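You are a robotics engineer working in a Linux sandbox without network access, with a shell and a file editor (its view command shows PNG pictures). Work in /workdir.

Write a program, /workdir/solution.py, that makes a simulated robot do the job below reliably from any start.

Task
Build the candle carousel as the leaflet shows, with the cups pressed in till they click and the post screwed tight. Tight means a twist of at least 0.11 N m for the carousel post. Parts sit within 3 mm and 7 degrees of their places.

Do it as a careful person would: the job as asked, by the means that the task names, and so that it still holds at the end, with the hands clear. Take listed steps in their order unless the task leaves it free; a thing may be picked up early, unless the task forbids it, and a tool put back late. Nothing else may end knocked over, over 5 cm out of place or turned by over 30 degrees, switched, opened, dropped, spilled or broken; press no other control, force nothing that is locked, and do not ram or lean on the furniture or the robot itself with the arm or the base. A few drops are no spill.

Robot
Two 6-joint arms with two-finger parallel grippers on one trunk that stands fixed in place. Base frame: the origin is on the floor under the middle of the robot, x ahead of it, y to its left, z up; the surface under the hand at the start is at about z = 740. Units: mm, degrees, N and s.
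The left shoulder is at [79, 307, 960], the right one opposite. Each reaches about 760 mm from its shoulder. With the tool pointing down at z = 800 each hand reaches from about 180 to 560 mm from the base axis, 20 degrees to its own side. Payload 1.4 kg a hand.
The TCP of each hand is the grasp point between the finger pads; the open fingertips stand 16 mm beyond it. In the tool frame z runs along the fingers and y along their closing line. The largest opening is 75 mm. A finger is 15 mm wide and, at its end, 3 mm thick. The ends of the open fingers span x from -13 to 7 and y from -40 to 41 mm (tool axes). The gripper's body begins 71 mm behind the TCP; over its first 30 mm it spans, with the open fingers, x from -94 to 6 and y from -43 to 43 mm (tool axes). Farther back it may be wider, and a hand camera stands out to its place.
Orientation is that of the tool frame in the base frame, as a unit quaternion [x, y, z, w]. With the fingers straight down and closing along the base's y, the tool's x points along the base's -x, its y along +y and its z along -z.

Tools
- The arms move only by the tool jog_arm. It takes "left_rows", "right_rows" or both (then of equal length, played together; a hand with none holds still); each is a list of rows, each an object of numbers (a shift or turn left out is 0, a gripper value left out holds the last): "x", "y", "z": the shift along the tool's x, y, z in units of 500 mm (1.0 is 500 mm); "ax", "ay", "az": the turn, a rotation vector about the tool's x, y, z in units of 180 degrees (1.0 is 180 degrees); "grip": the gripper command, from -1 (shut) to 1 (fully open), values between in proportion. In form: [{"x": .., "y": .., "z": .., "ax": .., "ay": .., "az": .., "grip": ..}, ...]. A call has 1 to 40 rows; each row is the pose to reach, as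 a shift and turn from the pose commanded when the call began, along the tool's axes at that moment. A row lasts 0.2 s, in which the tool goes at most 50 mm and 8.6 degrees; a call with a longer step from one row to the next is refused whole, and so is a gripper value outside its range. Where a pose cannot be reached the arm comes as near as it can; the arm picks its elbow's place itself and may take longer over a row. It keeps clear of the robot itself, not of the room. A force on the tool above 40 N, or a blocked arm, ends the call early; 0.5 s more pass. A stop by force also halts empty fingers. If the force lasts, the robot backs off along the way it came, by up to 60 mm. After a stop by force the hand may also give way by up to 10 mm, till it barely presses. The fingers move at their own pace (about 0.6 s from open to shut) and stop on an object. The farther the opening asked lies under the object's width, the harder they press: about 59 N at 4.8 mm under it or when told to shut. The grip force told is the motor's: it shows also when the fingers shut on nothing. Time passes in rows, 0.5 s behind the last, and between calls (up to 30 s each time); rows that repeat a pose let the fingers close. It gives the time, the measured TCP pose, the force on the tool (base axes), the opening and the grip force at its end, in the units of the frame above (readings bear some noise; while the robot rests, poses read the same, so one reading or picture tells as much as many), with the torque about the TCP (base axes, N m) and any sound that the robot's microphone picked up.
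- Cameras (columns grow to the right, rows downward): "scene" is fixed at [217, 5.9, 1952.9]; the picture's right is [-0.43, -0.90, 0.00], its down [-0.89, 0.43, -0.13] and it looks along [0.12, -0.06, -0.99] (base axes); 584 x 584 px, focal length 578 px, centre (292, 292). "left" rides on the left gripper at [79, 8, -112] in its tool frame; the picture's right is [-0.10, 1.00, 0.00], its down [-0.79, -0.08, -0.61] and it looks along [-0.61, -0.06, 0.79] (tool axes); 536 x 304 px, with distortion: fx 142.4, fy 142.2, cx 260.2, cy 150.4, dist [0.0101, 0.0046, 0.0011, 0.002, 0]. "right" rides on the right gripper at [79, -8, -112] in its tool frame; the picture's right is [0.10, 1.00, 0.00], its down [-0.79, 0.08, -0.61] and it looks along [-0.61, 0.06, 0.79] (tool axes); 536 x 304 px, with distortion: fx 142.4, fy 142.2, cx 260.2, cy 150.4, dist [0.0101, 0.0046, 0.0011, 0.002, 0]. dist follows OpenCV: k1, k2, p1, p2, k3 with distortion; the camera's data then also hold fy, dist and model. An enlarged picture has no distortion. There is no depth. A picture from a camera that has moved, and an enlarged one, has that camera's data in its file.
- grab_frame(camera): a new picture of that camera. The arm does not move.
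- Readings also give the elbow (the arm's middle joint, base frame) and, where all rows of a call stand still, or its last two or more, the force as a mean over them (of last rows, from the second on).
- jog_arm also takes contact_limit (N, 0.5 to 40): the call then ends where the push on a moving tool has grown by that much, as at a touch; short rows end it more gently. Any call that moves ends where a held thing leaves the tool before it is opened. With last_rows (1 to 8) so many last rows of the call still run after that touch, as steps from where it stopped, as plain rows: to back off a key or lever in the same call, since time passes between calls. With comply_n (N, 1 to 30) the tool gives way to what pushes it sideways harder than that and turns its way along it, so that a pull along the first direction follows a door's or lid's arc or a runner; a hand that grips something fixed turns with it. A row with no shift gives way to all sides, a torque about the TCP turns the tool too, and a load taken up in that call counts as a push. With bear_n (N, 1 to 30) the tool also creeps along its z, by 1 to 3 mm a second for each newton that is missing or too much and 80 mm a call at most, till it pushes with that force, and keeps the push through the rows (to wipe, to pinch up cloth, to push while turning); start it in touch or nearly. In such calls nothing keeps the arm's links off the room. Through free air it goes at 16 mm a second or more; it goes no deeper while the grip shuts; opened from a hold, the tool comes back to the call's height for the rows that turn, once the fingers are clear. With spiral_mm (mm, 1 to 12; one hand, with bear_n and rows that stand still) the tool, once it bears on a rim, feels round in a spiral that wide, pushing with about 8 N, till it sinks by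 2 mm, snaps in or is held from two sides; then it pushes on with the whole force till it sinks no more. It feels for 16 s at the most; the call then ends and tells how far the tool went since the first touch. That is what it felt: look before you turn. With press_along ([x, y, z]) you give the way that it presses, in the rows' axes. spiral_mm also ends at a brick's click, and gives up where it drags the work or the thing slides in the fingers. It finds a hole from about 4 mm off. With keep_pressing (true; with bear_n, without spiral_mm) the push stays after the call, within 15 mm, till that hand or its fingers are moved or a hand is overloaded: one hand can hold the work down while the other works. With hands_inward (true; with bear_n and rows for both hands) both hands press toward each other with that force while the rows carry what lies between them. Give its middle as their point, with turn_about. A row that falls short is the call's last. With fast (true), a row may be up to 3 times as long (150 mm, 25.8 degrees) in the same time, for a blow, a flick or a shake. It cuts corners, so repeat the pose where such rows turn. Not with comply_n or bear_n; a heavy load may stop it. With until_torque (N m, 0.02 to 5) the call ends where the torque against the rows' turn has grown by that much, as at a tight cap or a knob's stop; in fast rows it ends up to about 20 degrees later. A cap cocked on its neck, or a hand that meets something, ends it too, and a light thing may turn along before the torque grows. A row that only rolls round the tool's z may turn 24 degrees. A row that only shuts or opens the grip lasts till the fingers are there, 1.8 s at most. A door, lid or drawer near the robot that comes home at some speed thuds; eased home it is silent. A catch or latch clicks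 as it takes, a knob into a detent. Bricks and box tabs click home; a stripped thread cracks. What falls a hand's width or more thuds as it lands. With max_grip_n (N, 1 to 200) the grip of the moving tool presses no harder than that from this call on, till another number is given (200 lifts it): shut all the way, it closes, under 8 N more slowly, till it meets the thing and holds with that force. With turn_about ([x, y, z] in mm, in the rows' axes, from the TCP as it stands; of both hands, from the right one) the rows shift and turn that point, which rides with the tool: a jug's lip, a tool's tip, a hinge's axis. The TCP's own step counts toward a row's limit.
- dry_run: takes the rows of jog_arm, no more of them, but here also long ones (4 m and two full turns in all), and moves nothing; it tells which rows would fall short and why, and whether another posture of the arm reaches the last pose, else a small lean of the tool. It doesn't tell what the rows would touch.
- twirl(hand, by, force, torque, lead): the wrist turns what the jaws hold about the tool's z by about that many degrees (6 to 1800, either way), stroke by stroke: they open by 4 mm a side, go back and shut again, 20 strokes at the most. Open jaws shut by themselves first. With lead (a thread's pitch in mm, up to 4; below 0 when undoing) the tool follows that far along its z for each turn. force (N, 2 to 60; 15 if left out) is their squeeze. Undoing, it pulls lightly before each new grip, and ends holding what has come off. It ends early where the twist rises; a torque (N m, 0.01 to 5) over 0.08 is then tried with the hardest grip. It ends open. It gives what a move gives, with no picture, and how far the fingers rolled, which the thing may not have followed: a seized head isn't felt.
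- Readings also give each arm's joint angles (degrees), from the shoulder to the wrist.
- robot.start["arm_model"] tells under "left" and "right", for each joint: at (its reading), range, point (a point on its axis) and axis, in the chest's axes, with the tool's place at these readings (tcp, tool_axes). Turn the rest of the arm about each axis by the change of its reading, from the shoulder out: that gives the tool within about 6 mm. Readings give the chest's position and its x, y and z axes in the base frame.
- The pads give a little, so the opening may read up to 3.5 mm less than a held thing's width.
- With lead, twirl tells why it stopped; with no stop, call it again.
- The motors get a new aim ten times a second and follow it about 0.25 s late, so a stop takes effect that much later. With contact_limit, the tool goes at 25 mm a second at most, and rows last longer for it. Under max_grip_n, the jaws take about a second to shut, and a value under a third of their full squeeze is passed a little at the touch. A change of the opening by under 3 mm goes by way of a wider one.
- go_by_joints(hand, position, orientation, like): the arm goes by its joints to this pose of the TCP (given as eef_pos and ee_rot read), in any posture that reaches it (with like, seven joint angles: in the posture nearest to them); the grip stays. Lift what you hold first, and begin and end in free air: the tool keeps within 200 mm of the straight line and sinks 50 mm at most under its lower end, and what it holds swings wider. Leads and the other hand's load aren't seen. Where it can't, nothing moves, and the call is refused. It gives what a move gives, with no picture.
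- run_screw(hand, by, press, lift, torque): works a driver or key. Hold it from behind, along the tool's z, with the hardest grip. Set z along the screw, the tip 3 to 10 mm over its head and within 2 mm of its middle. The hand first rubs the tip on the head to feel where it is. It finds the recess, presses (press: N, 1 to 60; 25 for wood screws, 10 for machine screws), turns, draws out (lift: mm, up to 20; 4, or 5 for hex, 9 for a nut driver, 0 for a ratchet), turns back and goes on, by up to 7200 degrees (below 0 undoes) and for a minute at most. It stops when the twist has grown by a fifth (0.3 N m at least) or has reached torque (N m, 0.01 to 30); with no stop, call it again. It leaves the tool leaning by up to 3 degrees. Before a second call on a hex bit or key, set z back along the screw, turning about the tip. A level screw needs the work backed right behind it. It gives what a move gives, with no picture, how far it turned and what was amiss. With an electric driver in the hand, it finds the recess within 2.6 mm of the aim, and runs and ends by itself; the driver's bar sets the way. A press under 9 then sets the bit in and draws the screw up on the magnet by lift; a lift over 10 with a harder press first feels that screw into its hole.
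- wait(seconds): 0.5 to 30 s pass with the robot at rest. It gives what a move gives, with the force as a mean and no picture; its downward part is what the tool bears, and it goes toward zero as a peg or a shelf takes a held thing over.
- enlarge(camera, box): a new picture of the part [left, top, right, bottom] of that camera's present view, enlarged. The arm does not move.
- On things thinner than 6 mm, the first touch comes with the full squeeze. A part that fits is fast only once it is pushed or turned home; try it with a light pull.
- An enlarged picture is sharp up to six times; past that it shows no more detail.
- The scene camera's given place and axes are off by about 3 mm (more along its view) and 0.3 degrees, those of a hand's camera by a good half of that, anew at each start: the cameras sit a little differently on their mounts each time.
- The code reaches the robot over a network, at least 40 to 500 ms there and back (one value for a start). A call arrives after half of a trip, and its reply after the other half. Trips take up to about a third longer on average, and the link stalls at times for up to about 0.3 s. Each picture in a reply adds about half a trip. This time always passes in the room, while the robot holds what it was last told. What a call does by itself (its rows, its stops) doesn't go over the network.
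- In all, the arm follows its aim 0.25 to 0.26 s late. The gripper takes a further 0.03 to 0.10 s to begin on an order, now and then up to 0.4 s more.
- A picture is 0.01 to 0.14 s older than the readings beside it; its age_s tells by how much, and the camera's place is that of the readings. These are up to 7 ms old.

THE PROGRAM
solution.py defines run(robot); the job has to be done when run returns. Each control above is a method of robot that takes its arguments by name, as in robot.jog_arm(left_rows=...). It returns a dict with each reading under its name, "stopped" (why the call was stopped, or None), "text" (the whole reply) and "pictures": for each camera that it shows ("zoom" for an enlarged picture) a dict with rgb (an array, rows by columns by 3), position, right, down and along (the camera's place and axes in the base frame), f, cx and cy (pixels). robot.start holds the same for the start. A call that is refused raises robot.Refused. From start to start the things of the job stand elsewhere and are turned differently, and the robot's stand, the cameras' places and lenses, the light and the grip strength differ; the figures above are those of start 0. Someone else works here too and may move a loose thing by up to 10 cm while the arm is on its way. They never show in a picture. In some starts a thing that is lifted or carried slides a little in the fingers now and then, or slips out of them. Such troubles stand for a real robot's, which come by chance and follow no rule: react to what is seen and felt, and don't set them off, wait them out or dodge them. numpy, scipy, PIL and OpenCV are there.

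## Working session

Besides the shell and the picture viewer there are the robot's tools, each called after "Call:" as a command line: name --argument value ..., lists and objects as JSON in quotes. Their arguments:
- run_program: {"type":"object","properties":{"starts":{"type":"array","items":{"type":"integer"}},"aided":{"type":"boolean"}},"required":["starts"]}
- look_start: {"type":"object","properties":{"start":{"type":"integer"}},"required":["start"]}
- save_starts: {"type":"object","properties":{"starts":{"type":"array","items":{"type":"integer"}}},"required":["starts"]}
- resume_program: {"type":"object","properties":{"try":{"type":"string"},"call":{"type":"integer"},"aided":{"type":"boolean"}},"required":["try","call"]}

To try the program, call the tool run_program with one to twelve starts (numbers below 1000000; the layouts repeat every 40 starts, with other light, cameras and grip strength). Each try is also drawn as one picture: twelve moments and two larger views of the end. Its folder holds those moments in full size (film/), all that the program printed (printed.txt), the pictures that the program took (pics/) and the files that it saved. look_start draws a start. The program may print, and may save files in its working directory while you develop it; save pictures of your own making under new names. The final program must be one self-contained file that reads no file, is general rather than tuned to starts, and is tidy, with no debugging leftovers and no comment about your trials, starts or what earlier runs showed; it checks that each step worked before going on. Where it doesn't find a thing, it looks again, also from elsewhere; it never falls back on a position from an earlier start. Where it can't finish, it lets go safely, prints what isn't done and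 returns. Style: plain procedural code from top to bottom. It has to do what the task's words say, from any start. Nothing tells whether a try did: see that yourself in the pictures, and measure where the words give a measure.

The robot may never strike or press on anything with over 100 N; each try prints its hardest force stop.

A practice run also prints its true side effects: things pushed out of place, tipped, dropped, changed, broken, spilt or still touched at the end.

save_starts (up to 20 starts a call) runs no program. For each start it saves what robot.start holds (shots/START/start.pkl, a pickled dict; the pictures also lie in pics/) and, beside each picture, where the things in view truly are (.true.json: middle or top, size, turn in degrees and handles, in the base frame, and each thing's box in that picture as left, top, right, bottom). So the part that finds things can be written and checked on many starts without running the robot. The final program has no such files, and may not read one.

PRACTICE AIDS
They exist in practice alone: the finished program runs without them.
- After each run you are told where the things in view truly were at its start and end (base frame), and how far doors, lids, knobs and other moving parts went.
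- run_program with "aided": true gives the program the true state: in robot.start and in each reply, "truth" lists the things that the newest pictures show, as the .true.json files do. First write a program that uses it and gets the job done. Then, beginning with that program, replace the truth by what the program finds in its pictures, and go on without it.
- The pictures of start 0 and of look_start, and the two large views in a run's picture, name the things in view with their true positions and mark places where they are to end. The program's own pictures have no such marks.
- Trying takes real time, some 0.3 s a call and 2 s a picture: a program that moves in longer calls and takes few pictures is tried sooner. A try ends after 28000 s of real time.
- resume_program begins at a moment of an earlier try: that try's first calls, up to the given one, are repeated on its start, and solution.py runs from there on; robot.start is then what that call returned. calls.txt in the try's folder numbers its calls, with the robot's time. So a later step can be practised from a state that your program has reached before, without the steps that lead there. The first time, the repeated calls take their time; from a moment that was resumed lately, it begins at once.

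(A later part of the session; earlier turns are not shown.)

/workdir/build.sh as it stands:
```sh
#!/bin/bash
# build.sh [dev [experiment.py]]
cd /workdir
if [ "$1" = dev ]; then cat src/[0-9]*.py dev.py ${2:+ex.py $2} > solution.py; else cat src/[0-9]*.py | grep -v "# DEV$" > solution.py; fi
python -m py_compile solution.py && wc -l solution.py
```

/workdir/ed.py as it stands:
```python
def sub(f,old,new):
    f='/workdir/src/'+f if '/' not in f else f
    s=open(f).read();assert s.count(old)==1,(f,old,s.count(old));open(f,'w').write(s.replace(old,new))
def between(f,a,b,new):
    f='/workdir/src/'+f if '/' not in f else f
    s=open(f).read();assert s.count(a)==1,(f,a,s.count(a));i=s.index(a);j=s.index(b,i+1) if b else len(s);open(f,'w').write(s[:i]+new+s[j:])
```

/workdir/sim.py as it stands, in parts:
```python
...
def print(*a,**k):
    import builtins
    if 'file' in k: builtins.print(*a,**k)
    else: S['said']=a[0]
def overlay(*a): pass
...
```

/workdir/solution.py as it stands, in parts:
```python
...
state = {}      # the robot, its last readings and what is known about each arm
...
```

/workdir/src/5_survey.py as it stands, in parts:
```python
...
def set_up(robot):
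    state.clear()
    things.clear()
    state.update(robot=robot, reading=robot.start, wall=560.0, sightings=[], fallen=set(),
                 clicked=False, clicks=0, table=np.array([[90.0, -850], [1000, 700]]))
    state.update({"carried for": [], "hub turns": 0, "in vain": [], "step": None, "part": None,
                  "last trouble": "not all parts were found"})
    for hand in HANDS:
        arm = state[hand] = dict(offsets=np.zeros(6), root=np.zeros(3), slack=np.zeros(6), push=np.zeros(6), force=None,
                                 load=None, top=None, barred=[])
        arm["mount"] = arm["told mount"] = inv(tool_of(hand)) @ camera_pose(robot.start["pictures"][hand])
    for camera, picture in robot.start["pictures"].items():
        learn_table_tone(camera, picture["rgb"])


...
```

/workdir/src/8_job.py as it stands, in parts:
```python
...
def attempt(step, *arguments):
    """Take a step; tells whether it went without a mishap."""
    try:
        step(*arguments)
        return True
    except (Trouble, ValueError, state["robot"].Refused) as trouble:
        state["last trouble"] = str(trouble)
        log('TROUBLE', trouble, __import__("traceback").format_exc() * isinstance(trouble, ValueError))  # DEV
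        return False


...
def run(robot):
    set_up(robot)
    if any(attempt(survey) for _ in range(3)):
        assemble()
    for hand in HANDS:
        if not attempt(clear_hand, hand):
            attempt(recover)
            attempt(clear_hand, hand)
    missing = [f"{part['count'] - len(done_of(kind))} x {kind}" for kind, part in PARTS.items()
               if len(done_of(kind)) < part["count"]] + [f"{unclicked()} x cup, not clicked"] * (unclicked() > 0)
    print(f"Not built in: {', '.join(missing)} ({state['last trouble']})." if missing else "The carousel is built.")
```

```bash
cd /workdir && cat > /tmp/p6.py <<'EOF'
exec(open('/workdir/ed.py').read())
sub('8_job.py','''        state["last trouble"] = str(trouble)
''','''        print(f"Mishap: {trouble}.")
''')
sub('8_job.py','''{', '.join(missing)} ({state['last trouble']})."''','''{', '.join(missing)}."''')
sub('5_survey.py','''"step": None, "part": None,
                  "last trouble": "not all parts were found"})''','''"step": None, "part": None})''')
sub('/workdir/sim.py',"else: S['said']=a[0]","elif a[0].startswith('Mishap'): state['last trouble']=a[0][8:]\n    else: S['said']=a[0]")
EOF
python /tmp/p6.py; ./build.sh; python /tmp/lint.py; awk 'length>120' solution.py; grep -n "last trouble" solution.py; sed -n '/^def set_up/,/^def calibrate_camera/p' solution.py; sed -n '/^def attempt/,$p' solution.py; python -c "
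import time;t=time.time();import solution;print('import ok',time.time()-t)"; rm -rf old/src_final; cp -r src old/src_final
```

```text
2363 solution.py
unused top ['run']
dups set()
def set_up(robot):
    state.clear()
    things.clear()
    state.update(robot=robot, reading=robot.start, wall=560.0, sightings=[], fallen=set(),
                 clicked=False, clicks=0, table=np.array([[90.0, -850], [1000, 700]]))
    state.update({"carried for": [], "hub turns": 0, "in vain": [], "step": None, "part": None})
    for hand in HANDS:
        arm = state[hand] = dict(offsets=np.zeros(6), root=np.zeros(3), slack=np.zeros(6), push=np.zeros(6), force=None,
                                 load=None, top=None, barred=[])
        arm["mount"] = arm["told mount"] = inv(tool_of(hand)) @ camera_pose(robot.start["pictures"][hand])
    for camera, picture in robot.start["pictures"].items():
        learn_table_tone(camera, picture["rgb"])


def calibrate_camera(hand):
def attempt(step, *arguments):
    """Take a step; tells whether it went without a mishap."""
    try:
        step(*arguments)
        return True
    except (Trouble, ValueError, state["robot"].Refused) as trouble:
        print(f"Mishap: {trouble}.")
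        return False


def build(kind):
    """Build in all parts of one kind; tells whether that worked."""
    state["step"], mishaps = kind, 0
    for _ in range(30 + 16 * PARTS[kind]["count"]):
        if not (free_seats(kind) or doubtful_cup()) or mishaps > 12:
            break
        before = len(done_of(kind))
        if not attempt(advance, kind):
            mishaps += 1
            (state["part"] or all_of("base")[0])["failures"] += 1
            attempt(recover)
        if len(done_of(kind)) > before:
            mishaps = 0
            for hand in HANDS:
                state[hand]["barred"].clear()
    return len(done_of(kind)) == PARTS[kind]["count"]


def review():
    """Look the loosely sitting parts over once more; one that is out of place is to do again."""
    hub = all_of("hub")[0]
    inspect(hub)
    for part in done_of("vane") + done_of("candle"):
        check_seat(nearest_hand(hub), part)


def assemble():
    """Go through the leaflet's steps, and once more whenever something already built in has come loose."""
    for _ in range(4):
        stuck_at = next((kind for kind in PARTS if not build(kind)), None)
        if stuck_at and free_seats(stuck_at):
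            return
        if not stuck_at and attempt(review) and all(len(done_of(kind)) == PARTS[kind]["count"] for kind in PARTS):
            return


def clear_hand(hand):
    """Put down what the hand still holds, and take it out of the way."""
    part = state[hand]["load"]
    if part:
        set_down(hand, state["carousel goal"] if part["kind"] == "base" else plan_set_aside(hand))
    park(hand)


def run(robot):
    set_up(robot)
    if any(attempt(survey) for _ in range(3)):
        assemble()
    for hand in HANDS:
        if not attempt(clear_hand, hand):
            attempt(recover)
            attempt(clear_hand, hand)
    missing = [f"{part['count'] - len(done_of(kind))} x {kind}" for kind, part in PARTS.items()
               if len(done_of(kind)) < part["count"]] + [f"{unclicked()} x cup, not clicked"] * (unclicked() > 0)
    print(f"Not built in: {', '.join(missing)}." if missing else "The carousel is built.")
import ok 1.7389516830444336
```

Call:
run_program --starts '[30,31,32,33,34,35,36,37,38,39]'

```text
start 30: the program ran to its end; ended at 1508 s after 909 calls; force stops 0; side effects: none; picture: runs/054_start30/film.png
truly, at the start (base frame, mm): carousel base middle [369.0, -16.0, 756.0], turned 13.0 degrees; small red candle middle [401.0, 340.0, 788.0], turned -89.0 degrees; small red candle middle [402.0, 300.0, 788.0], turned -89.0 degrees; small red candle middle [402.0, 260.0, 788.0], turned -89.0 degrees; small red candle middle [403.0, 220.0, 788.0], turned -89.0 degrees; rotor hub middle [272.0, -210.0, 762.0], turned 92.0 degrees; rotor vane middle [459.0, -202.0, 770.0], turned 0.0 degrees; rotor vane middle [505.0, -447.0, 750.0], turned -179.0 degrees; rotor vane middle [460.0, -302.0, 770.0], turned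 1.0 degrees; rotor vane middle [374.0, -210.0, 750.0], turned -105.0 degrees; rotor vane middle [342.0, -454.0, 750.0], turned 76.0 degrees; rotor vane middle [418.0, -543.0, 750.0], turned 77.0 degrees; candle cup middle [454.0, 436.0, 754.0], turned -122.0 degrees; candle cup middle [259.0, 318.0, 754.0], turned 5.0 degrees; candle cup middle [490.0, 320.0, 754.0], turned 170.0 degrees; candle cup middle [561.0, 191.0, 754.0], turned -69.0 degrees
truly, at the end (base frame, mm): carousel base middle [369.0, -15.0, 756.0], turned 14.0 degrees; small red candle middle [422.0, -46.0, 807.0], turned -77.0 degrees; small red candle middle [316.0, 17.0, 807.0], turned 119.0 degrees; small red candle middle [337.0, -68.0, 807.0], turned 119.0 degrees; small red candle middle [401.0, 38.0, 807.0], turned -76.0 degrees; rotor hub middle [369.0, -15.0, 946.0], turned 41.0 degrees; rotor vane middle [308.0, 6.0, 945.0], turned 161.0 degrees; rotor vane middle [430.0, -37.0, 945.0], turned -19.0 degrees; rotor vane middle [320.0, -58.0, 945.0], turned -139.0 degrees; rotor vane middle [418.0, 27.0, 945.0], turned 41.0 degrees; rotor vane middle [381.0, -79.0, 944.0], turned -79.0 degrees; candle cup middle [422.0, -47.0, 768.0], turned 163.0 degrees; candle cup middle [337.0, -68.0, 768.0], turned -27.0 degrees; candle cup middle [316.0, 17.0, 768.0], turned 17.0 degrees; candle cup middle [401.0, 38.0, 768.0], turned 48.0 degrees; carousel post middle [369.0, -15.0, 859.0], turned -106.0 degrees
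The carousel is built.

start 31: the program ran to its end; ended at 1770 s after 944 calls; force stops 0; side effects: none; picture: runs/054_start31/film.png
truly, at the start (base frame, mm): carousel base middle [460.0, -3.0, 756.0], turned -96.0 degrees; small red candle middle [454.0, 328.0, 788.0], turned -91.0 degrees; small red candle middle [453.0, 288.0, 788.0], turned -91.0 degrees; small red candle middle [452.0, 248.0, 788.0], turned -91.0 degrees; small red candle middle [452.0, 208.0, 788.0], turned -91.0 degrees; rotor hub middle [292.0, -102.0, 762.0], turned 74.0 degrees; rotor vane middle [337.0, -383.0, 750.0], turned -116.0 degrees; rotor vane middle [307.0, -276.0, 750.0], turned -18.0 degrees; rotor vane middle [392.0, -519.0, 750.0], turned -96.0 degrees; rotor vane middle [536.0, -266.0, 750.0], turned 74.0 degrees; rotor vane middle [528.0, -401.0, 750.0], turned 122.0 degrees; rotor vane middle [507.0, -514.0, 750.0], turned -137.0 degrees; candle cup middle [231.0, 207.0, 754.0], turned -12.0 degrees; candle cup middle [561.0, 174.0, 754.0], turned 141.0 degrees; candle cup middle [367.0, 462.0, 754.0], turned 125.0 degrees; candle cup middle [221.0, 34.0, 754.0], turned -48.0 degrees
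truly, at the end (base frame, mm): carousel base middle [300.0, 56.0, 756.0], turned -80.0 degrees; small red candle middle [249.0, 92.0, 807.0], turned -81.0 degrees; small red candle middle [335.0, 107.0, 807.0], turned -96.0 degrees; small red candle middle [350.0, 20.0, 807.0], turned -156.0 degrees; small red candle middle [264.0, 6.0, 807.0], turned -140.0 degrees; rotor hub middle [300.0, 56.0, 946.0], turned -6.0 degrees; rotor vane middle [274.0, 115.0, 945.0], turned 114.0 degrees; rotor vane middle [262.0, 4.0, 945.0], turned -126.0 degrees; rotor vane middle [236.0, 63.0, 945.0], turned 174.0 degrees; rotor vane middle [339.0, 108.0, 945.0], turned 54.0 degrees; rotor vane middle [327.0, -3.0, 945.0], turned -65.0 degrees; candle cup middle [336.0, 106.0, 768.0], turned 99.0 degrees; candle cup middle [249.0, 92.0, 768.0], turned -28.0 degrees; candle cup middle [350.0, 20.0, 768.0], turned -90.0 degrees; candle cup middle [264.0, 5.0, 768.0], turned -145.0 degrees; carousel post middle [300.0, 56.0, 859.0], turned 115.0 degrees
The carousel is built.

start 32: the program ran to its end; ended at 1678 s after 1008 calls; force stops 0; side effects: none; picture: runs/054_start32/film.png
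truly, at the start (base frame, mm): carousel base middle [520.0, -123.0, 756.0], turned 88.0 degrees; small red candle middle [520.0, 288.0, 788.0], turned -90.0 degrees; small red candle middle [519.0, 248.0, 788.0], turned -90.0 degrees; small red candle middle [519.0, 208.0, 788.0], turned -90.0 degrees; small red candle middle [519.0, 168.0, 788.0], turned -90.0 degrees; rotor hub middle [322.0, -301.0, 762.0], turned 67.0 degrees; rotor vane middle [373.0, -422.0, 750.0], turned 134.0 degrees; rotor vane middle [573.0, -531.0, 750.0], turned -164.0 degrees; rotor vane middle [591.0, -380.0, 750.0], turned 71.0 degrees; rotor vane middle [303.0, -196.0, 750.0], turned 128.0 degrees; rotor vane middle [501.0, -630.0, 750.0], turned -128.0 degrees; rotor vane middle [594.0, -299.0, 750.0], turned 137.0 degrees; candle cup middle [705.0, 218.0, 754.0], turned 22.0 degrees; candle cup middle [372.0, 234.0, 754.0], turned 52.0 degrees; candle cup middle [329.0, -102.0, 754.0], turned 72.0 degrees; candle cup middle [380.0, 67.0, 754.0], turned -89.0 degrees
truly, at the end (base frame, mm): carousel base middle [315.0, -6.0, 756.0], turned 116.0 degrees; small red candle middle [257.0, 14.0, 807.0], turned 112.0 degrees; small red candle middle [296.0, -64.0, 807.0], turned -64.0 degrees; small red candle middle [374.0, -25.0, 807.0], turned -124.0 degrees; rotor hub middle [315.0, -6.0, 946.0], turned -90.0 degrees; rotor vane middle [372.0, -38.0, 945.0], turned -30.0 degrees; rotor vane middle [371.0, 27.0, 945.0], turned 30.0 degrees; rotor vane middle [260.0, -39.0, 945.0], turned -150.0 degrees; rotor vane middle [316.0, -71.0, 945.0], turned -90.0 degrees; rotor vane middle [259.0, 26.0, 945.0], turned 150.0 degrees; candle cup middle [335.0, 53.0, 768.0], turned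 -5.0 degrees; candle cup middle [295.0, -64.0, 768.0], turned -17.0 degrees; candle cup middle [256.0, 14.0, 768.0], turned 114.0 degrees; candle cup middle [374.0, -25.0, 768.0], turned -124.0 degrees; carousel post middle [315.0, -6.0, 859.0], turned -78.0 degrees; vane rack middle [470.0, -400.0, 753.0], turned -90.0 degrees
The carousel is built.

start 33: the program ran to its end; ended at 600 s after 244 calls; force stops 0; side effects: none; picture: runs/054_start33/film.png
truly, at the start (base frame, mm): carousel base middle [447.0, -1.0, 756.0], turned -88.0 degrees; small red candle middle [392.0, 359.0, 788.0], turned -74.0 degrees; small red candle middle [403.0, 320.0, 788.0], turned -74.0 degrees; small red candle middle [414.0, 282.0, 788.0], turned -74.0 degrees; small red candle middle [425.0, 243.0, 788.0], turned -74.0 degrees; rotor hub middle [287.0, -238.0, 762.0], turned 18.0 degrees; rotor vane middle [596.0, -192.0, 750.0], turned -158.0 degrees; rotor vane middle [613.0, -16.0, 750.0], turned -30.0 degrees; rotor vane middle [578.0, -305.0, 750.0], turned -156.0 degrees; rotor vane middle [552.0, -507.0, 750.0], turned -113.0 degrees; rotor vane middle [470.0, -401.0, 770.0], turned -8.0 degrees; rotor vane middle [388.0, -387.0, 750.0], turned 37.0 degrees; candle cup middle [655.0, 407.0, 754.0], turned 91.0 degrees; candle cup middle [286.0, 314.0, 754.0], turned 56.0 degrees; candle cup middle [264.0, 59.0, 754.0], turned 133.0 degrees; candle cup middle [316.0, 158.0, 754.0], turned -179.0 degrees
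truly, at the end (base frame, mm): carousel base middle [322.0, -66.0, 775.0], turned -103.0 degrees; small red candle middle [392.0, 359.0, 788.0], turned -74.0 degrees; small red candle middle [403.0, 320.0, 788.0], turned -74.0 degrees; small red candle middle [413.0, 282.0, 788.0], turned -74.0 degrees; small red candle middle [424.0, 243.0, 788.0], turned -74.0 degrees; rotor hub middle [287.0, -238.0, 762.0], turned 18.0 degrees; rotor vane middle [596.0, -192.0, 750.0], turned -158.0 degrees; rotor vane middle [613.0, -16.0, 750.0], turned -30.0 degrees; rotor vane middle [578.0, -305.0, 750.0], turned -156.0 degrees; rotor vane middle [552.0, -507.0, 750.0], turned -113.0 degrees; rotor vane middle [470.0, -401.0, 770.0], turned -8.0 degrees; rotor vane middle [388.0, -387.0, 750.0], turned 37.0 degrees; candle cup middle [655.0, 407.0, 754.0], turned 91.0 degrees; candle cup middle [286.0, 314.0, 754.0], turned 56.0 degrees; candle cup middle [312.0, -30.0, 755.0], turned 130.0 degrees; candle cup middle [316.0, 158.0, 754.0], turned -179.0 degrees
Mishap: something is in the way of the left hand.
Mishap: the base is not where it was seen.
Mishap: the base is not where it was seen.
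Mishap: the base is not where it was seen.
Mishap: the base is not where it was seen.
Mishap: the base is not where it was seen.
Mishap: the base is not where it was seen.
Mishap: the base is not where it was seen.
Mishap: the base is not where it was seen.
Mishap: the base is not where it was seen.
Mishap: the base is not where it was seen.
Mishap: the base is not where it was seen.
Mishap: the base is not where it was seen.
Not built in: 1 x post, 4 x cup, 4 x candle, 1 x hub, 6 x vane.

start 34: the program ran to its end; ended at 2737 s after 1208 calls; force stops 0; side effects: carousel post is still touched; picture: runs/054_start34/film.png
truly, at the start (base frame, mm): carousel base middle [360.0, 40.0, 756.0], turned -90.0 degrees; small red candle middle [406.0, 359.0, 788.0], turned -75.0 degrees; small red candle middle [416.0, 320.0, 788.0], turned -75.0 degrees; small red candle middle [426.0, 282.0, 788.0], turned -75.0 degrees; small red candle middle [436.0, 243.0, 788.0], turned -75.0 degrees; rotor hub middle [267.0, -180.0, 762.0], turned 28.0 degrees; rotor vane middle [496.0, -321.0, 750.0], turned -92.0 degrees; rotor vane middle [205.0, 67.0, 750.0], turned 150.0 degrees; rotor vane middle [497.0, -58.0, 750.0], turned 93.0 degrees; rotor vane middle [471.0, -197.0, 750.0], turned -127.0 degrees; rotor vane middle [291.0, -293.0, 750.0], turned 32.0 degrees; rotor vane middle [473.0, -430.0, 750.0], turned -111.0 degrees; candle cup middle [225.0, 210.0, 754.0], turned -131.0 degrees; candle cup middle [292.0, 422.0, 754.0], turned 121.0 degrees; candle cup middle [331.0, 231.0, 754.0], turned 179.0 degrees; candle cup middle [394.0, 509.0, 754.0], turned 29.0 degrees
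truly, at the end (base frame, mm): carousel base middle [360.0, 40.0, 756.0], turned -90.0 degrees; small red candle middle [468.0, 365.0, 788.0], turned -90.0 degrees; small red candle middle [466.0, 324.0, 788.0], turned -92.0 degrees; small red candle middle [465.0, 284.0, 788.0], turned -92.0 degrees; small red candle middle [463.0, 244.0, 788.0], turned -92.0 degrees; rotor hub middle [267.0, -180.0, 762.0], turned 28.0 degrees; rotor vane middle [496.0, -321.0, 750.0], turned -92.0 degrees; rotor vane middle [308.0, -479.0, 750.0], turned 40.0 degrees; rotor vane middle [497.0, -58.0, 750.0], turned 93.0 degrees; rotor vane middle [471.0, -197.0, 750.0], turned -127.0 degrees; rotor vane middle [291.0, -293.0, 750.0], turned 32.0 degrees; rotor vane middle [473.0, -430.0, 750.0], turned -111.0 degrees; candle cup middle [225.0, 210.0, 754.0], turned -131.0 degrees; candle cup middle [292.0, 422.0, 754.0], turned 121.0 degrees; candle cup middle [331.0, 231.0, 754.0], turned 179.0 degrees; candle cup middle [394.0, 509.0, 754.0], turned 29.0 degrees
Mishap: the post has slipped from the fingers.
Mishap: a post was not found.
Mishap: a post was not found.
Mishap: a post was not found.
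Mishap: the left arm was stopped: stopped in row 19 (left hand): the held thing left the tool; the commanded pose is now the measured one.
Mishap: a post was not found.
Mishap: a post was not found.
Mishap: a post was not found.
Mishap: a post was not found.
Mishap: a post was not found.
Mishap: a post was not found.
Mishap: a post was not found.
Mishap: a post was not found.
Not built in: 1 x post, 4 x cup, 4 x candle, 1 x hub, 6 x vane.

start 35: the program ran to its end; ended at 1697 s after 991 calls; force stops 0; side effects: none; picture: runs/054_start35/film.png
truly, at the start (base frame, mm): carousel base middle [450.0, -86.0, 756.0], turned 51.0 degrees; small red candle middle [481.0, 265.0, 788.0], turned -93.0 degrees; small red candle middle [479.0, 225.0, 788.0], turned -93.0 degrees; small red candle middle [476.0, 186.0, 788.0], turned -93.0 degrees; small red candle middle [474.0, 146.0, 788.0], turned -93.0 degrees; rotor hub middle [309.0, -316.0, 762.0], turned -91.0 degrees; rotor vane middle [536.0, -445.0, 750.0], turned 63.0 degrees; rotor vane middle [260.0, -185.0, 750.0], turned 38.0 degrees; rotor vane middle [477.0, -278.0, 750.0], turned 51.0 degrees; rotor vane middle [320.0, -453.0, 750.0], turned 11.0 degrees; rotor vane middle [549.0, -298.0, 750.0], turned -109.0 degrees; rotor vane middle [526.0, -567.0, 750.0], turned 22.0 degrees; candle cup middle [563.0, 224.0, 754.0], turned 87.0 degrees; candle cup middle [397.0, 383.0, 754.0], turned -75.0 degrees; candle cup middle [382.0, 106.0, 754.0], turned 111.0 degrees; candle cup middle [329.0, 172.0, 754.0], turned -55.0 degrees
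truly, at the end (base frame, mm): carousel base middle [300.0, -2.0, 756.0], turned 67.0 degrees; small red candle middle [243.0, -25.0, 807.0], turned 127.0 degrees; small red candle middle [277.0, 56.0, 807.0], turned -39.0 degrees; small red candle middle [323.0, -59.0, 807.0], turned -100.0 degrees; small red candle middle [358.0, 21.0, 807.0], turned -114.0 degrees; rotor hub middle [300.0, -2.0, 946.0], turned 48.0 degrees; rotor vane middle [364.0, -16.0, 944.0], turned -12.0 degrees; rotor vane middle [257.0, -50.0, 945.0], turned -132.0 degrees; rotor vane middle [237.0, 11.0, 945.0], turned 168.0 degrees; rotor vane middle [344.0, 45.0, 945.0], turned 48.0 degrees; rotor vane middle [281.0, 59.0, 945.0], turned 108.0 degrees; rotor vane middle [320.0, -64.0, 944.0], turned -72.0 degrees; candle cup middle [243.0, -25.0, 768.0], turned -73.0 degrees; candle cup middle [277.0, 56.0, 768.0], turned -43.0 degrees; candle cup middle [358.0, 21.0, 768.0], turned 101.0 degrees; candle cup middle [323.0, -60.0, 768.0], turned -48.0 degrees
The carousel is built.

start 36: the program ran to its end; ended at 2046 s after 1126 calls; force stops 0; side effects: none; picture: runs/054_start36/film.png
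truly, at the start (base frame, mm): carousel base middle [494.0, -56.0, 756.0], turned -87.0 degrees; small red candle middle [558.0, 271.0, 788.0], turned -116.0 degrees; small red candle middle [541.0, 235.0, 788.0], turned -116.0 degrees; small red candle middle [524.0, 199.0, 788.0], turned -116.0 degrees; small red candle middle [507.0, 162.0, 788.0], turned -116.0 degrees; rotor hub middle [374.0, -464.0, 762.0], turned -98.0 degrees; rotor vane middle [392.0, -247.0, 750.0], turned -74.0 degrees; rotor vane middle [607.0, -440.0, 750.0], turned 71.0 degrees; rotor vane middle [525.0, -471.0, 762.0], turned 113.0 degrees; rotor vane middle [641.0, -245.0, 750.0], turned -5.0 degrees; rotor vane middle [656.0, -85.0, 750.0], turned 52.0 degrees; rotor vane middle [402.0, -327.0, 750.0], turned -33.0 degrees; candle cup middle [466.0, 396.0, 754.0], turned -130.0 degrees; candle cup middle [305.0, 363.0, 754.0], turned 162.0 degrees; candle cup middle [669.0, 70.0, 754.0], turned -85.0 degrees; candle cup middle [390.0, 271.0, 754.0], turned -30.0 degrees
truly, at the end (base frame, mm): carousel base middle [372.0, -63.0, 756.0], turned 156.0 degrees; small red candle middle [394.0, -122.0, 807.0], turned 7.0 degrees; small red candle middle [351.0, -6.0, 807.0], turned 41.0 degrees; small red candle middle [314.0, -85.0, 807.0], turned -129.0 degrees; small red candle middle [430.0, -42.0, 807.0], turned -118.0 degrees; rotor hub middle [372.0, -63.0, 946.0], turned -82.0 degrees; rotor vane middle [363.0, 1.0, 945.0], turned 98.0 degrees; rotor vane middle [321.0, -103.0, 945.0], turned -142.0 degrees; rotor vane middle [312.0, -39.0, 945.0], turned 158.0 degrees; rotor vane middle [381.0, -127.0, 945.0], turned -82.0 degrees; rotor vane middle [432.0, -88.0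, 945.0], turned -22.0 degrees; rotor vane middle [423.0, -23.0, 945.0], turned 38.0 degrees; candle cup middle [394.0, -121.0, 768.0], turned -168.0 degrees; candle cup middle [431.0, -42.0, 768.0], turned 121.0 degrees; candle cup middle [351.0, -5.0, 768.0], turned -109.0 degrees; candle cup middle [314.0, -85.0, 768.0], turned -129.0 degrees
The carousel is built.

start 37: the program ran to its end; ended at 1574 s after 914 calls; force stops 0; side effects: none; picture: runs/054_start37/film.png
truly, at the start (base frame, mm): carousel base middle [361.0, 52.0, 756.0], turned -85.0 degrees; small red candle middle [443.0, 402.0, 788.0], turned -74.0 degrees; small red candle middle [453.0, 363.0, 788.0], turned -74.0 degrees; small red candle middle [464.0, 325.0, 788.0], turned -74.0 degrees; small red candle middle [475.0, 286.0, 788.0], turned -74.0 degrees; rotor hub middle [351.0, -130.0, 762.0], turned -48.0 degrees; rotor vane middle [476.0, -260.0, 763.0], turned 178.0 degrees; rotor vane middle [613.0, 13.0, 750.0], turned -67.0 degrees; rotor vane middle [601.0, -137.0, 750.0], turned -33.0 degrees; rotor vane middle [500.0, -469.0, 750.0], turned -82.0 degrees; rotor vane middle [326.0, -255.0, 750.0], turned -27.0 degrees; rotor vane middle [386.0, -410.0, 750.0], turned 162.0 degrees; candle cup middle [577.0, 521.0, 754.0], turned -23.0 degrees; candle cup middle [361.0, 415.0, 754.0], turned 30.0 degrees; candle cup middle [338.0, 188.0, 754.0], turned -161.0 degrees; candle cup middle [354.0, 501.0, 754.0], turned 132.0 degrees
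truly, at the end (base frame, mm): carousel base middle [316.0, 41.0, 756.0], turned -84.0 degrees; small red candle middle [268.0, 80.0, 807.0], turned 95.0 degrees; small red candle middle [364.0, 2.0, 807.0], turned -175.0 degrees; small red candle middle [277.0, -7.0, 807.0], turned -144.0 degrees; rotor hub middle [316.0, 41.0, 946.0], turned -49.0 degrees; rotor vane middle [358.0, -8.0, 945.0], turned -49.0 degrees; rotor vane middle [273.0, 90.0, 945.0], turned 131.0 degrees; rotor vane middle [379.0, 53.0, 945.0], turned 11.0 degrees; rotor vane middle [252.0, 28.0, 945.0], turned -168.0 degrees; rotor vane middle [337.0, 102.0, 945.0], turned 71.0 degrees; rotor vane middle [295.0, -20.0, 944.0], turned -109.0 degrees; candle cup middle [268.0, 80.0, 768.0], turned -59.0 degrees; candle cup middle [355.0, 89.0, 768.0], turned -26.0 degrees; candle cup middle [277.0, -7.0, 768.0], turned 157.0 degrees; candle cup middle [364.0, 2.0, 768.0], turned 33.0 degrees; carousel post middle [316.0, 41.0, 859.0], turned -100.0 degrees
Mishap: the fingers missed the vane.
The carousel is built.

start 38: the program ran to its end; ended at 1632 s after 955 calls; force stops 0; side effects: none; picture: runs/054_start38/film.png
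truly, at the start (base frame, mm): carousel base middle [461.0, 25.0, 756.0], turned -2.0 degrees; small red candle middle [497.0, 338.0, 788.0], turned -105.0 degrees; small red candle middle [486.0, 300.0, 788.0], turned -105.0 degrees; small red candle middle [476.0, 261.0, 788.0], turned -105.0 degrees; small red candle middle [466.0, 222.0, 788.0], turned -105.0 degrees; rotor hub middle [299.0, -281.0, 762.0], turned 16.0 degrees; rotor vane middle [337.0, -125.0, 750.0], turned 95.0 degrees; rotor vane middle [524.0, -167.0, 750.0], turned 0.0 degrees; rotor vane middle [539.0, -526.0, 750.0], turned -112.0 degrees; rotor vane middle [518.0, -327.0, 750.0], turned 1.0 degrees; rotor vane middle [416.0, -557.0, 750.0], turned 117.0 degrees; rotor vane middle [328.0, -509.0, 750.0], turned -146.0 degrees; candle cup middle [267.0, 85.0, 754.0], turned 157.0 degrees; candle cup middle [355.0, 236.0, 754.0], turned 118.0 degrees; candle cup middle [286.0, -3.0, 754.0], turned 72.0 degrees; candle cup middle [217.0, 229.0, 754.0], turned -136.0 degrees
truly, at the end (base frame, mm): carousel base middle [297.0, 63.0, 756.0], turned -15.0 degrees; small red candle middle [265.0, 117.0, 807.0], turned -44.0 degrees; small red candle middle [350.0, 95.0, 807.0], turned -119.0 degrees; rotor hub middle [297.0, 63.0, 946.0], turned -123.0 degrees; rotor vane middle [261.0, 9.0, 945.0], turned -123.0 degrees; rotor vane middle [232.0, 67.0, 945.0], turned 177.0 degrees; rotor vane middle [325.0, 5.0, 945.0], turned -64.0 degrees; rotor vane middle [267.0, 121.0, 945.0], turned 117.0 degrees; rotor vane middle [362.0, 60.0, 945.0], turned -3.0 degrees; rotor vane middle [332.0, 117.0, 945.0], turned 57.0 degrees; candle cup middle [265.0, 117.0, 768.0], turned -97.0 degrees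; candle cup middle [350.0, 95.0, 768.0], turned 131.0 degrees; candle cup middle [243.0, 32.0, 768.0], turned 56.0 degrees; candle cup middle [328.0, 10.0, 768.0], turned 104.0 degrees; carousel post middle [297.0, 63.0, 859.0], turned -134.0 degrees; vane rack middle [420.0, -350.0, 753.0], turned -90.0 degrees
Mishap: the fingers missed the vane.
The carousel is built.

start 39: the program ran to its end; ended at 2006 s after 983 calls; force stops 0; side effects: none; picture: runs/054_start39/film.png
truly, at the start (base frame, mm): carousel base middle [440.0, -24.0, 756.0], turned -81.0 degrees; small red candle middle [524.0, 308.0, 788.0], turned -73.0 degrees; small red candle middle [536.0, 270.0, 788.0], turned -73.0 degrees; small red candle middle [547.0, 232.0, 788.0], turned -73.0 degrees; small red candle middle [559.0, 193.0, 788.0], turned -73.0 degrees; rotor hub middle [307.0, -273.0, 762.0], turned -87.0 degrees; rotor vane middle [603.0, -200.0, 750.0], turned -20.0 degrees; rotor vane middle [615.0, -43.0, 750.0], turned -95.0 degrees; rotor vane middle [600.0, -360.0, 750.0], turned 88.0 degrees; rotor vane middle [571.0, -446.0, 750.0], turned -25.0 degrees; rotor vane middle [450.0, -536.0, 753.0], turned -8.0 degrees; rotor vane middle [379.0, -381.0, 750.0], turned -29.0 degrees; candle cup middle [294.0, 157.0, 754.0], turned -44.0 degrees; candle cup middle [329.0, 250.0, 754.0], turned -59.0 degrees; candle cup middle [390.0, 136.0, 754.0], turned 67.0 degrees; candle cup middle [369.0, 328.0, 754.0], turned -91.0 degrees
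truly, at the end (base frame, mm): carousel base middle [322.0, -2.0, 756.0], turned -5.0 degrees; small red candle middle [283.0, 45.0, 807.0], turned -97.0 degrees; small red candle middle [275.0, -42.0, 807.0], turned -82.0 degrees; small red candle middle [362.0, -49.0, 807.0], turned -141.0 degrees; small red candle middle [370.0, 38.0, 807.0], turned 23.0 degrees; rotor hub middle [322.0, -2.0, 946.0], turned -1.0 degrees; rotor vane middle [354.0, -58.0, 945.0], turned -61.0 degrees; rotor vane middle [387.0, -3.0, 945.0], turned -1.0 degrees; rotor vane middle [258.0, 0.0, 945.0], turned 179.0 degrees; rotor vane middle [291.0, 55.0, 945.0], turned 119.0 degrees; rotor vane middle [356.0, 54.0, 945.0], turned 59.0 degrees; rotor vane middle [289.0, -57.0, 945.0], turned -121.0 degrees; candle cup middle [370.0, 38.0, 768.0], turned -32.0 degrees; candle cup middle [362.0, -49.0, 768.0], turned -124.0 degrees; candle cup middle [275.0, -42.0, 768.0], turned 14.0 degrees; candle cup middle [282.0, 46.0, 768.0], turned -39.0 degrees
Mishap: the base has slipped from the fingers.
Mishap: the right arm was stopped: stopped in row 1 (right hand): the held thing left the tool; the commanded pose is now the measured one.
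Mishap: the fingers missed the vane.
The carousel is built.
```

```bash
cd /workdir; cat runs/054_start33/printed.txt; echo ----; cat runs/054_start34/printed.txt; ls runs/054_start33 runs/054_start33/film; wc -l src/*.py
```

```text
Mishap: something is in the way of the left hand.
Mishap: the base is not where it was seen.
Mishap: the base is not where it was seen.
Mishap: the base is not where it was seen.
Mishap: the base is not where it was seen.
Mishap: the base is not where it was seen.
Mishap: the base is not where it was seen.
Mishap: the base is not where it was seen.
Mishap: the base is not where it was seen.
Mishap: the base is not where it was seen.
Mishap: the base is not where it was seen.
Mishap: the base is not where it was seen.
Mishap: the base is not where it was seen.
Not built in: 1 x post, 4 x cup, 4 x candle, 1 x hub, 6 x vane.
----
Mishap: the post has slipped from the fingers.
Mishap: a post was not found.
Mishap: a post was not found.
Mishap: a post was not found.
Mishap: the left arm was stopped: stopped in row 19 (left hand): the held thing left the tool; the commanded pose is now the measured one.
Mishap: a post was not found.
Mishap: a post was not found.
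Mishap: a post was not found.
Mishap: a post was not found.
Mishap: a post was not found.
Mishap: a post was not found.
Mishap: a post was not found.
Mishap: a post was not found.
Not built in: 1 x post, 4 x cup, 4 x candle, 1 x hub, 6 x vane.
runs/054_start33:
calls.txt
film
film.png
pics
printed.txt
solution.py

runs/054_start33/film:
00_0s.png
01_27s.png
02_48s.png
03_76s.png
04_123s.png
05_177s.png
06_210s.png
07_264s.png
08_339s.png
09_422s.png
10_503s.png
11_600s.png
   141 src/1_geometry.py
   159 src/2_models.py
   290 src/3_vision.py
   308 src/4_arm.py
   363 src/5_survey.py
   418 src/6_plan.py
   513 src/7_hands.py
   189 src/8_job.py
  2381 total
```

View /workdir/runs/054_start33/film.png

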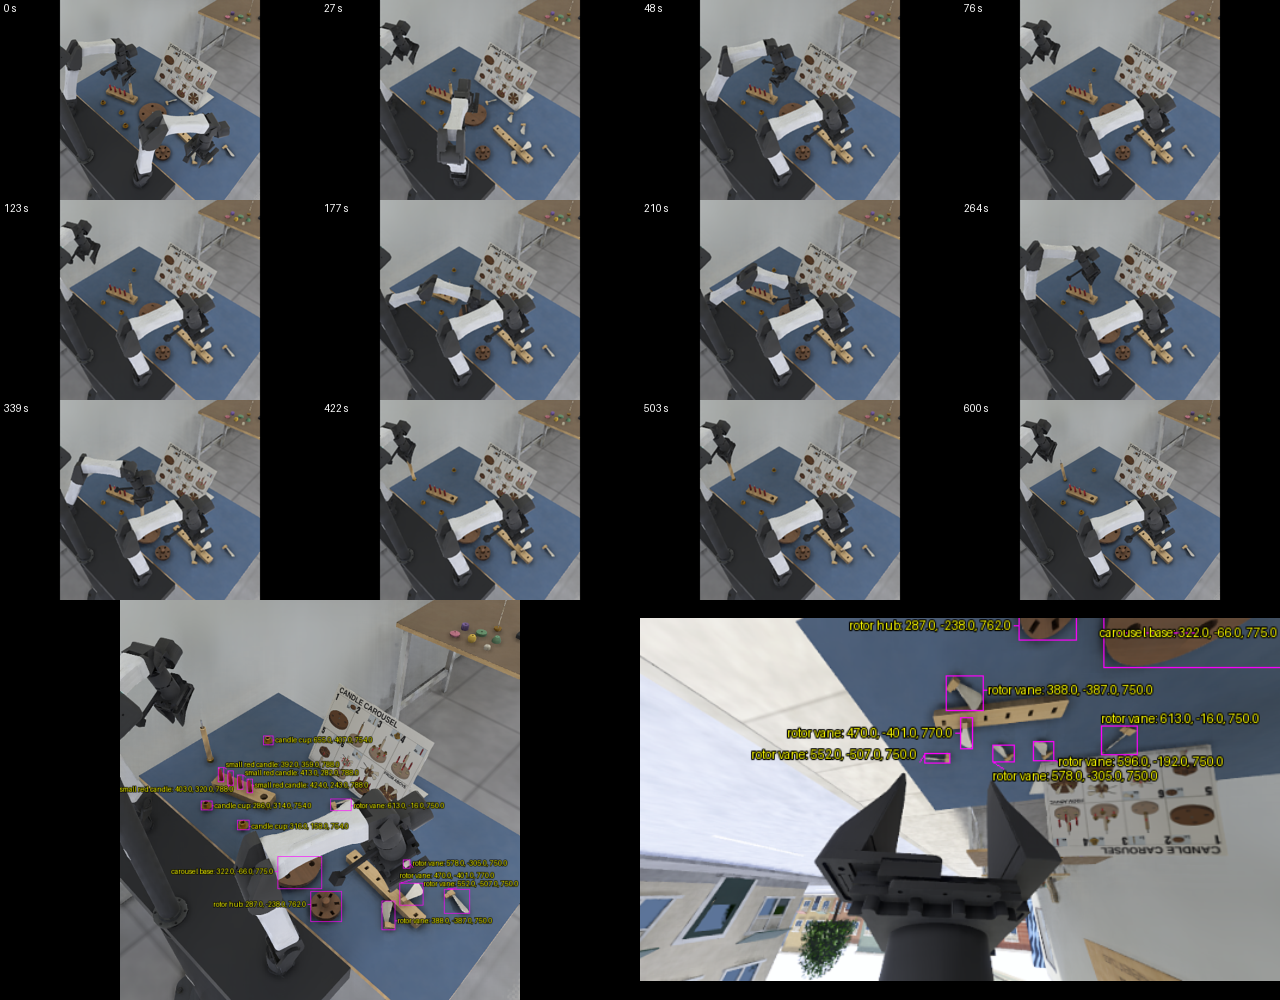

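View /workdir/runs/054_start34/film.png

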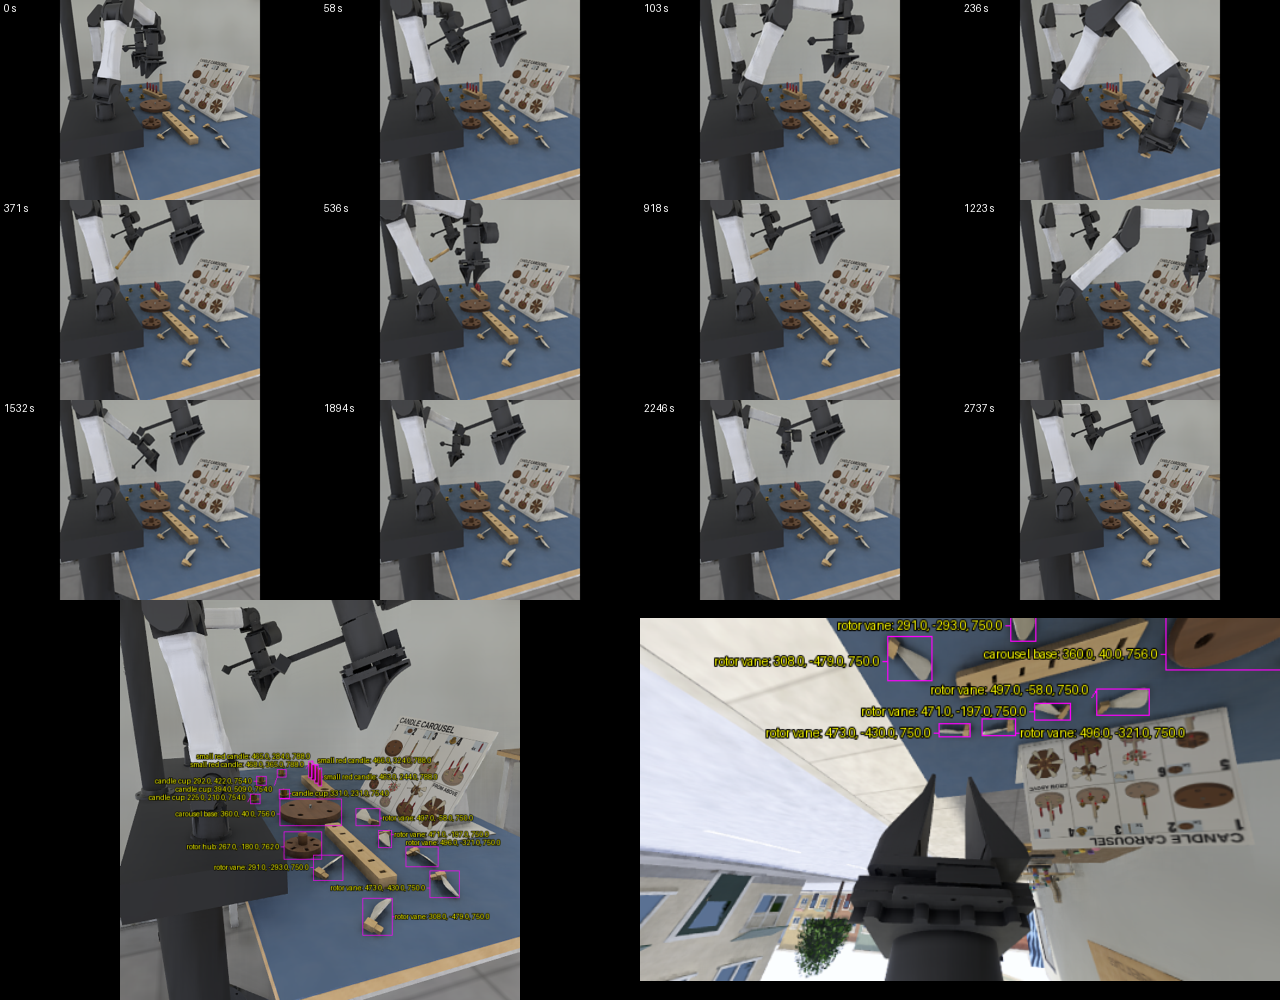

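```bash
cd /workdir; cat src/8_job.py
```

```text
# ---------------------------------------------------------------- the job

def carry_carousel():
    """Take the carousel to where the arms work better, if there is such a place and it is seen to be free."""
    base, seen = all_of("base")[0], []
    while plan := plan_carry(base):
        hand, grasp, width, hover, goal = plan
        near = [thing for thing in others(base, *seen) if thing["kind"] in PARTS and not thing["on"]
                and norm((middle_of(thing) - goal[:3, 3])[:2]) < 220]
        for thing in near:
            inspect(thing)
        seen += near
        if not near:
            log('carry', hand, base["pose"][:2, 3], goal[:2, 3], tilt_of(grasp))  # DEV
            state["carousel goal"] = goal
            pick(hand, base, grasp, width, hover)
            deliver(hand)
            return


def deliver(hand):
    """Take what is in the hand to its seat and see that it sits there, or put it on the table."""
    part = state[hand]["load"]
    goal, seat = (state["carousel goal"], None) if part["kind"] == "base" else plan_delivery(hand)
    if seat is None:
        set_down(hand, goal)
        part["unsure"] = True
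        return
    insert(hand, goal, *seat)
    if part["done"] and not part["fast"]:
        check_seat(hand, part)


def doubtful_cup():
    """While a cup has popped and not clicked again: the one pressed least so far, and nearest to a hand."""
    cups = [cup for cup in done_of("cup") if unclicked() > 0 and cup["presses"] < 3]
    return min(cups, key=lambda cup: (cup["presses"], norm(tool_of(nearest_hand(cup))[:3, 3] - middle_of(cup))),
               default=None)


def nearest_hand(thing):
    return min(HANDS, key=lambda hand: norm(tool_of(hand)[:3, 3] - middle_of(thing)))


def advance(kind):
    """Do the next thing toward building in the parts of this kind."""
    base, loaded = all_of("base")[0], [hand for hand in HANDS if state[hand]["load"]]
    inspected = [thing for thing in things if thing["unsure"] and not is_held(thing) and (thing["done"] or not loaded)]
    for thing in inspected:
        inspect(thing)
    if loaded:
        return deliver(loaded[0])
    if cup := doubtful_cup():
        return press_again(cup)
    waiting = [part for part in all_of(kind) if not part["done"]]
    if not free_seats(kind):
        return None
    if not waiting:
        state["fallen"].add(kind)
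        if not find_all({kind: len(all_of(kind)) + 1}, table_pictures(0)):
            raise Trouble(f"a {kind} was not found")
        return None
    part = state["part"] = min(waiting, key=lambda part: (part["failures"] // 2, -part["moves"],
                                                          norm(middle_of(part) - middle_of(base))))
    if kind == "post" and part["on"] is base:
        return screw(part)
    if not done_of("hub") and state["carried for"].count(kind) < 2 + part["failures"] // 2:
        state["carried for"].append(kind)
        return carry_carousel()
    part = (None if done_of("hub") else hemmed_in()) or part
    part = state["part"] = in_the_way(part) or part
    if not state["hub turns"] and not any(part is thing for thing in inspected):
        inspect(part)
    if sweep := plan_nudge(part):
        return nudge(part, *sweep)
    hand, grasp, width, degrees = plan_pick(part)
    if degrees:
        return turn_hub(all_of("hub")[0], degrees)
    pick(hand, part, grasp, width, HOVER[part["kind"]])
    return deliver(hand)


def is_held(thing):
    return any(state[hand]["load"] is root_of(thing) for hand in HANDS)


def note_fall(part):
    """Note where a part that has slipped out is likely to be: in a seat that was right below it, or on the table."""
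    kind = part["kind"]
    part["unsure"] = True
    for support, number in free_seats(kind) if kind == state["step"] and (kind != "cup" or state["clicked"]) else ():
        seat = seat_pose(kind, support, number)
        error = inv(seat) @ part["pose"]
        if norm(error[:2, 3]) < 5 and error[2, 3] < PARTS[kind]["depth"] + 10 and tilt_of(error) < 10:
            relocate(part, seat @ turn(Z, yaw_of(error)))
            part.update(on=support, seat=number, done=kind != "post", fast=kind == "cup")
            return
    relocate(part, on_table(part))
    state["fallen"].add(kind)


def recover():
    """After a mishap: take the push off, note where it happened and what has slipped out, and get the hands clear."""
    call("wait", seconds=2)
    state["hub turns"] = 0
    for hand in HANDS:
        arm = state[hand]
        part = arm["load"]
        relax(hand)
        if arm["top"] is not None:
            arm["barred"].append(joints_of(hand))
        if part and not holds(hand):
            relocate(part, load_pose(hand))
            note_fall(part)
            arm["load"] = None
        if not arm["load"] and arm["top"] is not None:
            unclasp(hand)
        rise(hand)


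def attempt(step, *arguments):
    """Take a step; tells whether it went without a mishap."""
    try:
        step(*arguments)
        return True
    except (Trouble, ValueError, state["robot"].Refused) as trouble:
        print(f"Mishap: {trouble}.")
        log('TROUBLE', trouble, __import__("traceback").format_exc() * isinstance(trouble, ValueError))  # DEV
        return False


def build(kind):
    """Build in all parts of one kind; tells whether that worked."""
    state["step"], mishaps = kind, 0
    for _ in range(30 + 16 * PARTS[kind]["count"]):
        if not (free_seats(kind) or doubtful_cup()) or mishaps > 12:
            break
        before = len(done_of(kind))
        if not attempt(advance, kind):
            mishaps += 1
            (state["part"] or all_of("base")[0])["failures"] += 1
            attempt(recover)
        if len(done_of(kind)) > before:
            mishaps = 0
            for hand in HANDS:
                state[hand]["barred"].clear()
        checkpoint(kind)  # DEV
    return len(done_of(kind)) == PARTS[kind]["count"]


def review():
    """Look the loosely sitting parts over once more; one that is out of place is to do again."""
    hub = all_of("hub")[0]
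    inspect(hub)
    for part in done_of("vane") + done_of("candle"):
        check_seat(nearest_hand(hub), part)


def assemble():
    """Go through the leaflet's steps, and once more whenever something already built in has come loose."""
    for _ in range(4):
        stuck_at = next((kind for kind in PARTS if not build(kind)), None)
        if stuck_at and free_seats(stuck_at):
            return
        if not stuck_at and attempt(review) and all(len(done_of(kind)) == PARTS[kind]["count"] for kind in PARTS):
            return


def clear_hand(hand):
    """Put down what the hand still holds, and take it out of the way."""
    part = state[hand]["load"]
    if part:
        set_down(hand, state["carousel goal"] if part["kind"] == "base" else plan_set_aside(hand))
    park(hand)


def run(robot):
    set_up(robot)
    if any(attempt(survey) for _ in range(3)):
        assemble()
    for hand in HANDS:
        if not attempt(clear_hand, hand):
            attempt(recover)
            attempt(clear_hand, hand)
    missing = [f"{part['count'] - len(done_of(kind))} x {kind}" for kind, part in PARTS.items()
               if len(done_of(kind)) < part["count"]] + [f"{unclicked()} x cup, not clicked"] * (unclicked() > 0)
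    print(f"Not built in: {', '.join(missing)}." if missing else "The carousel is built.")
```

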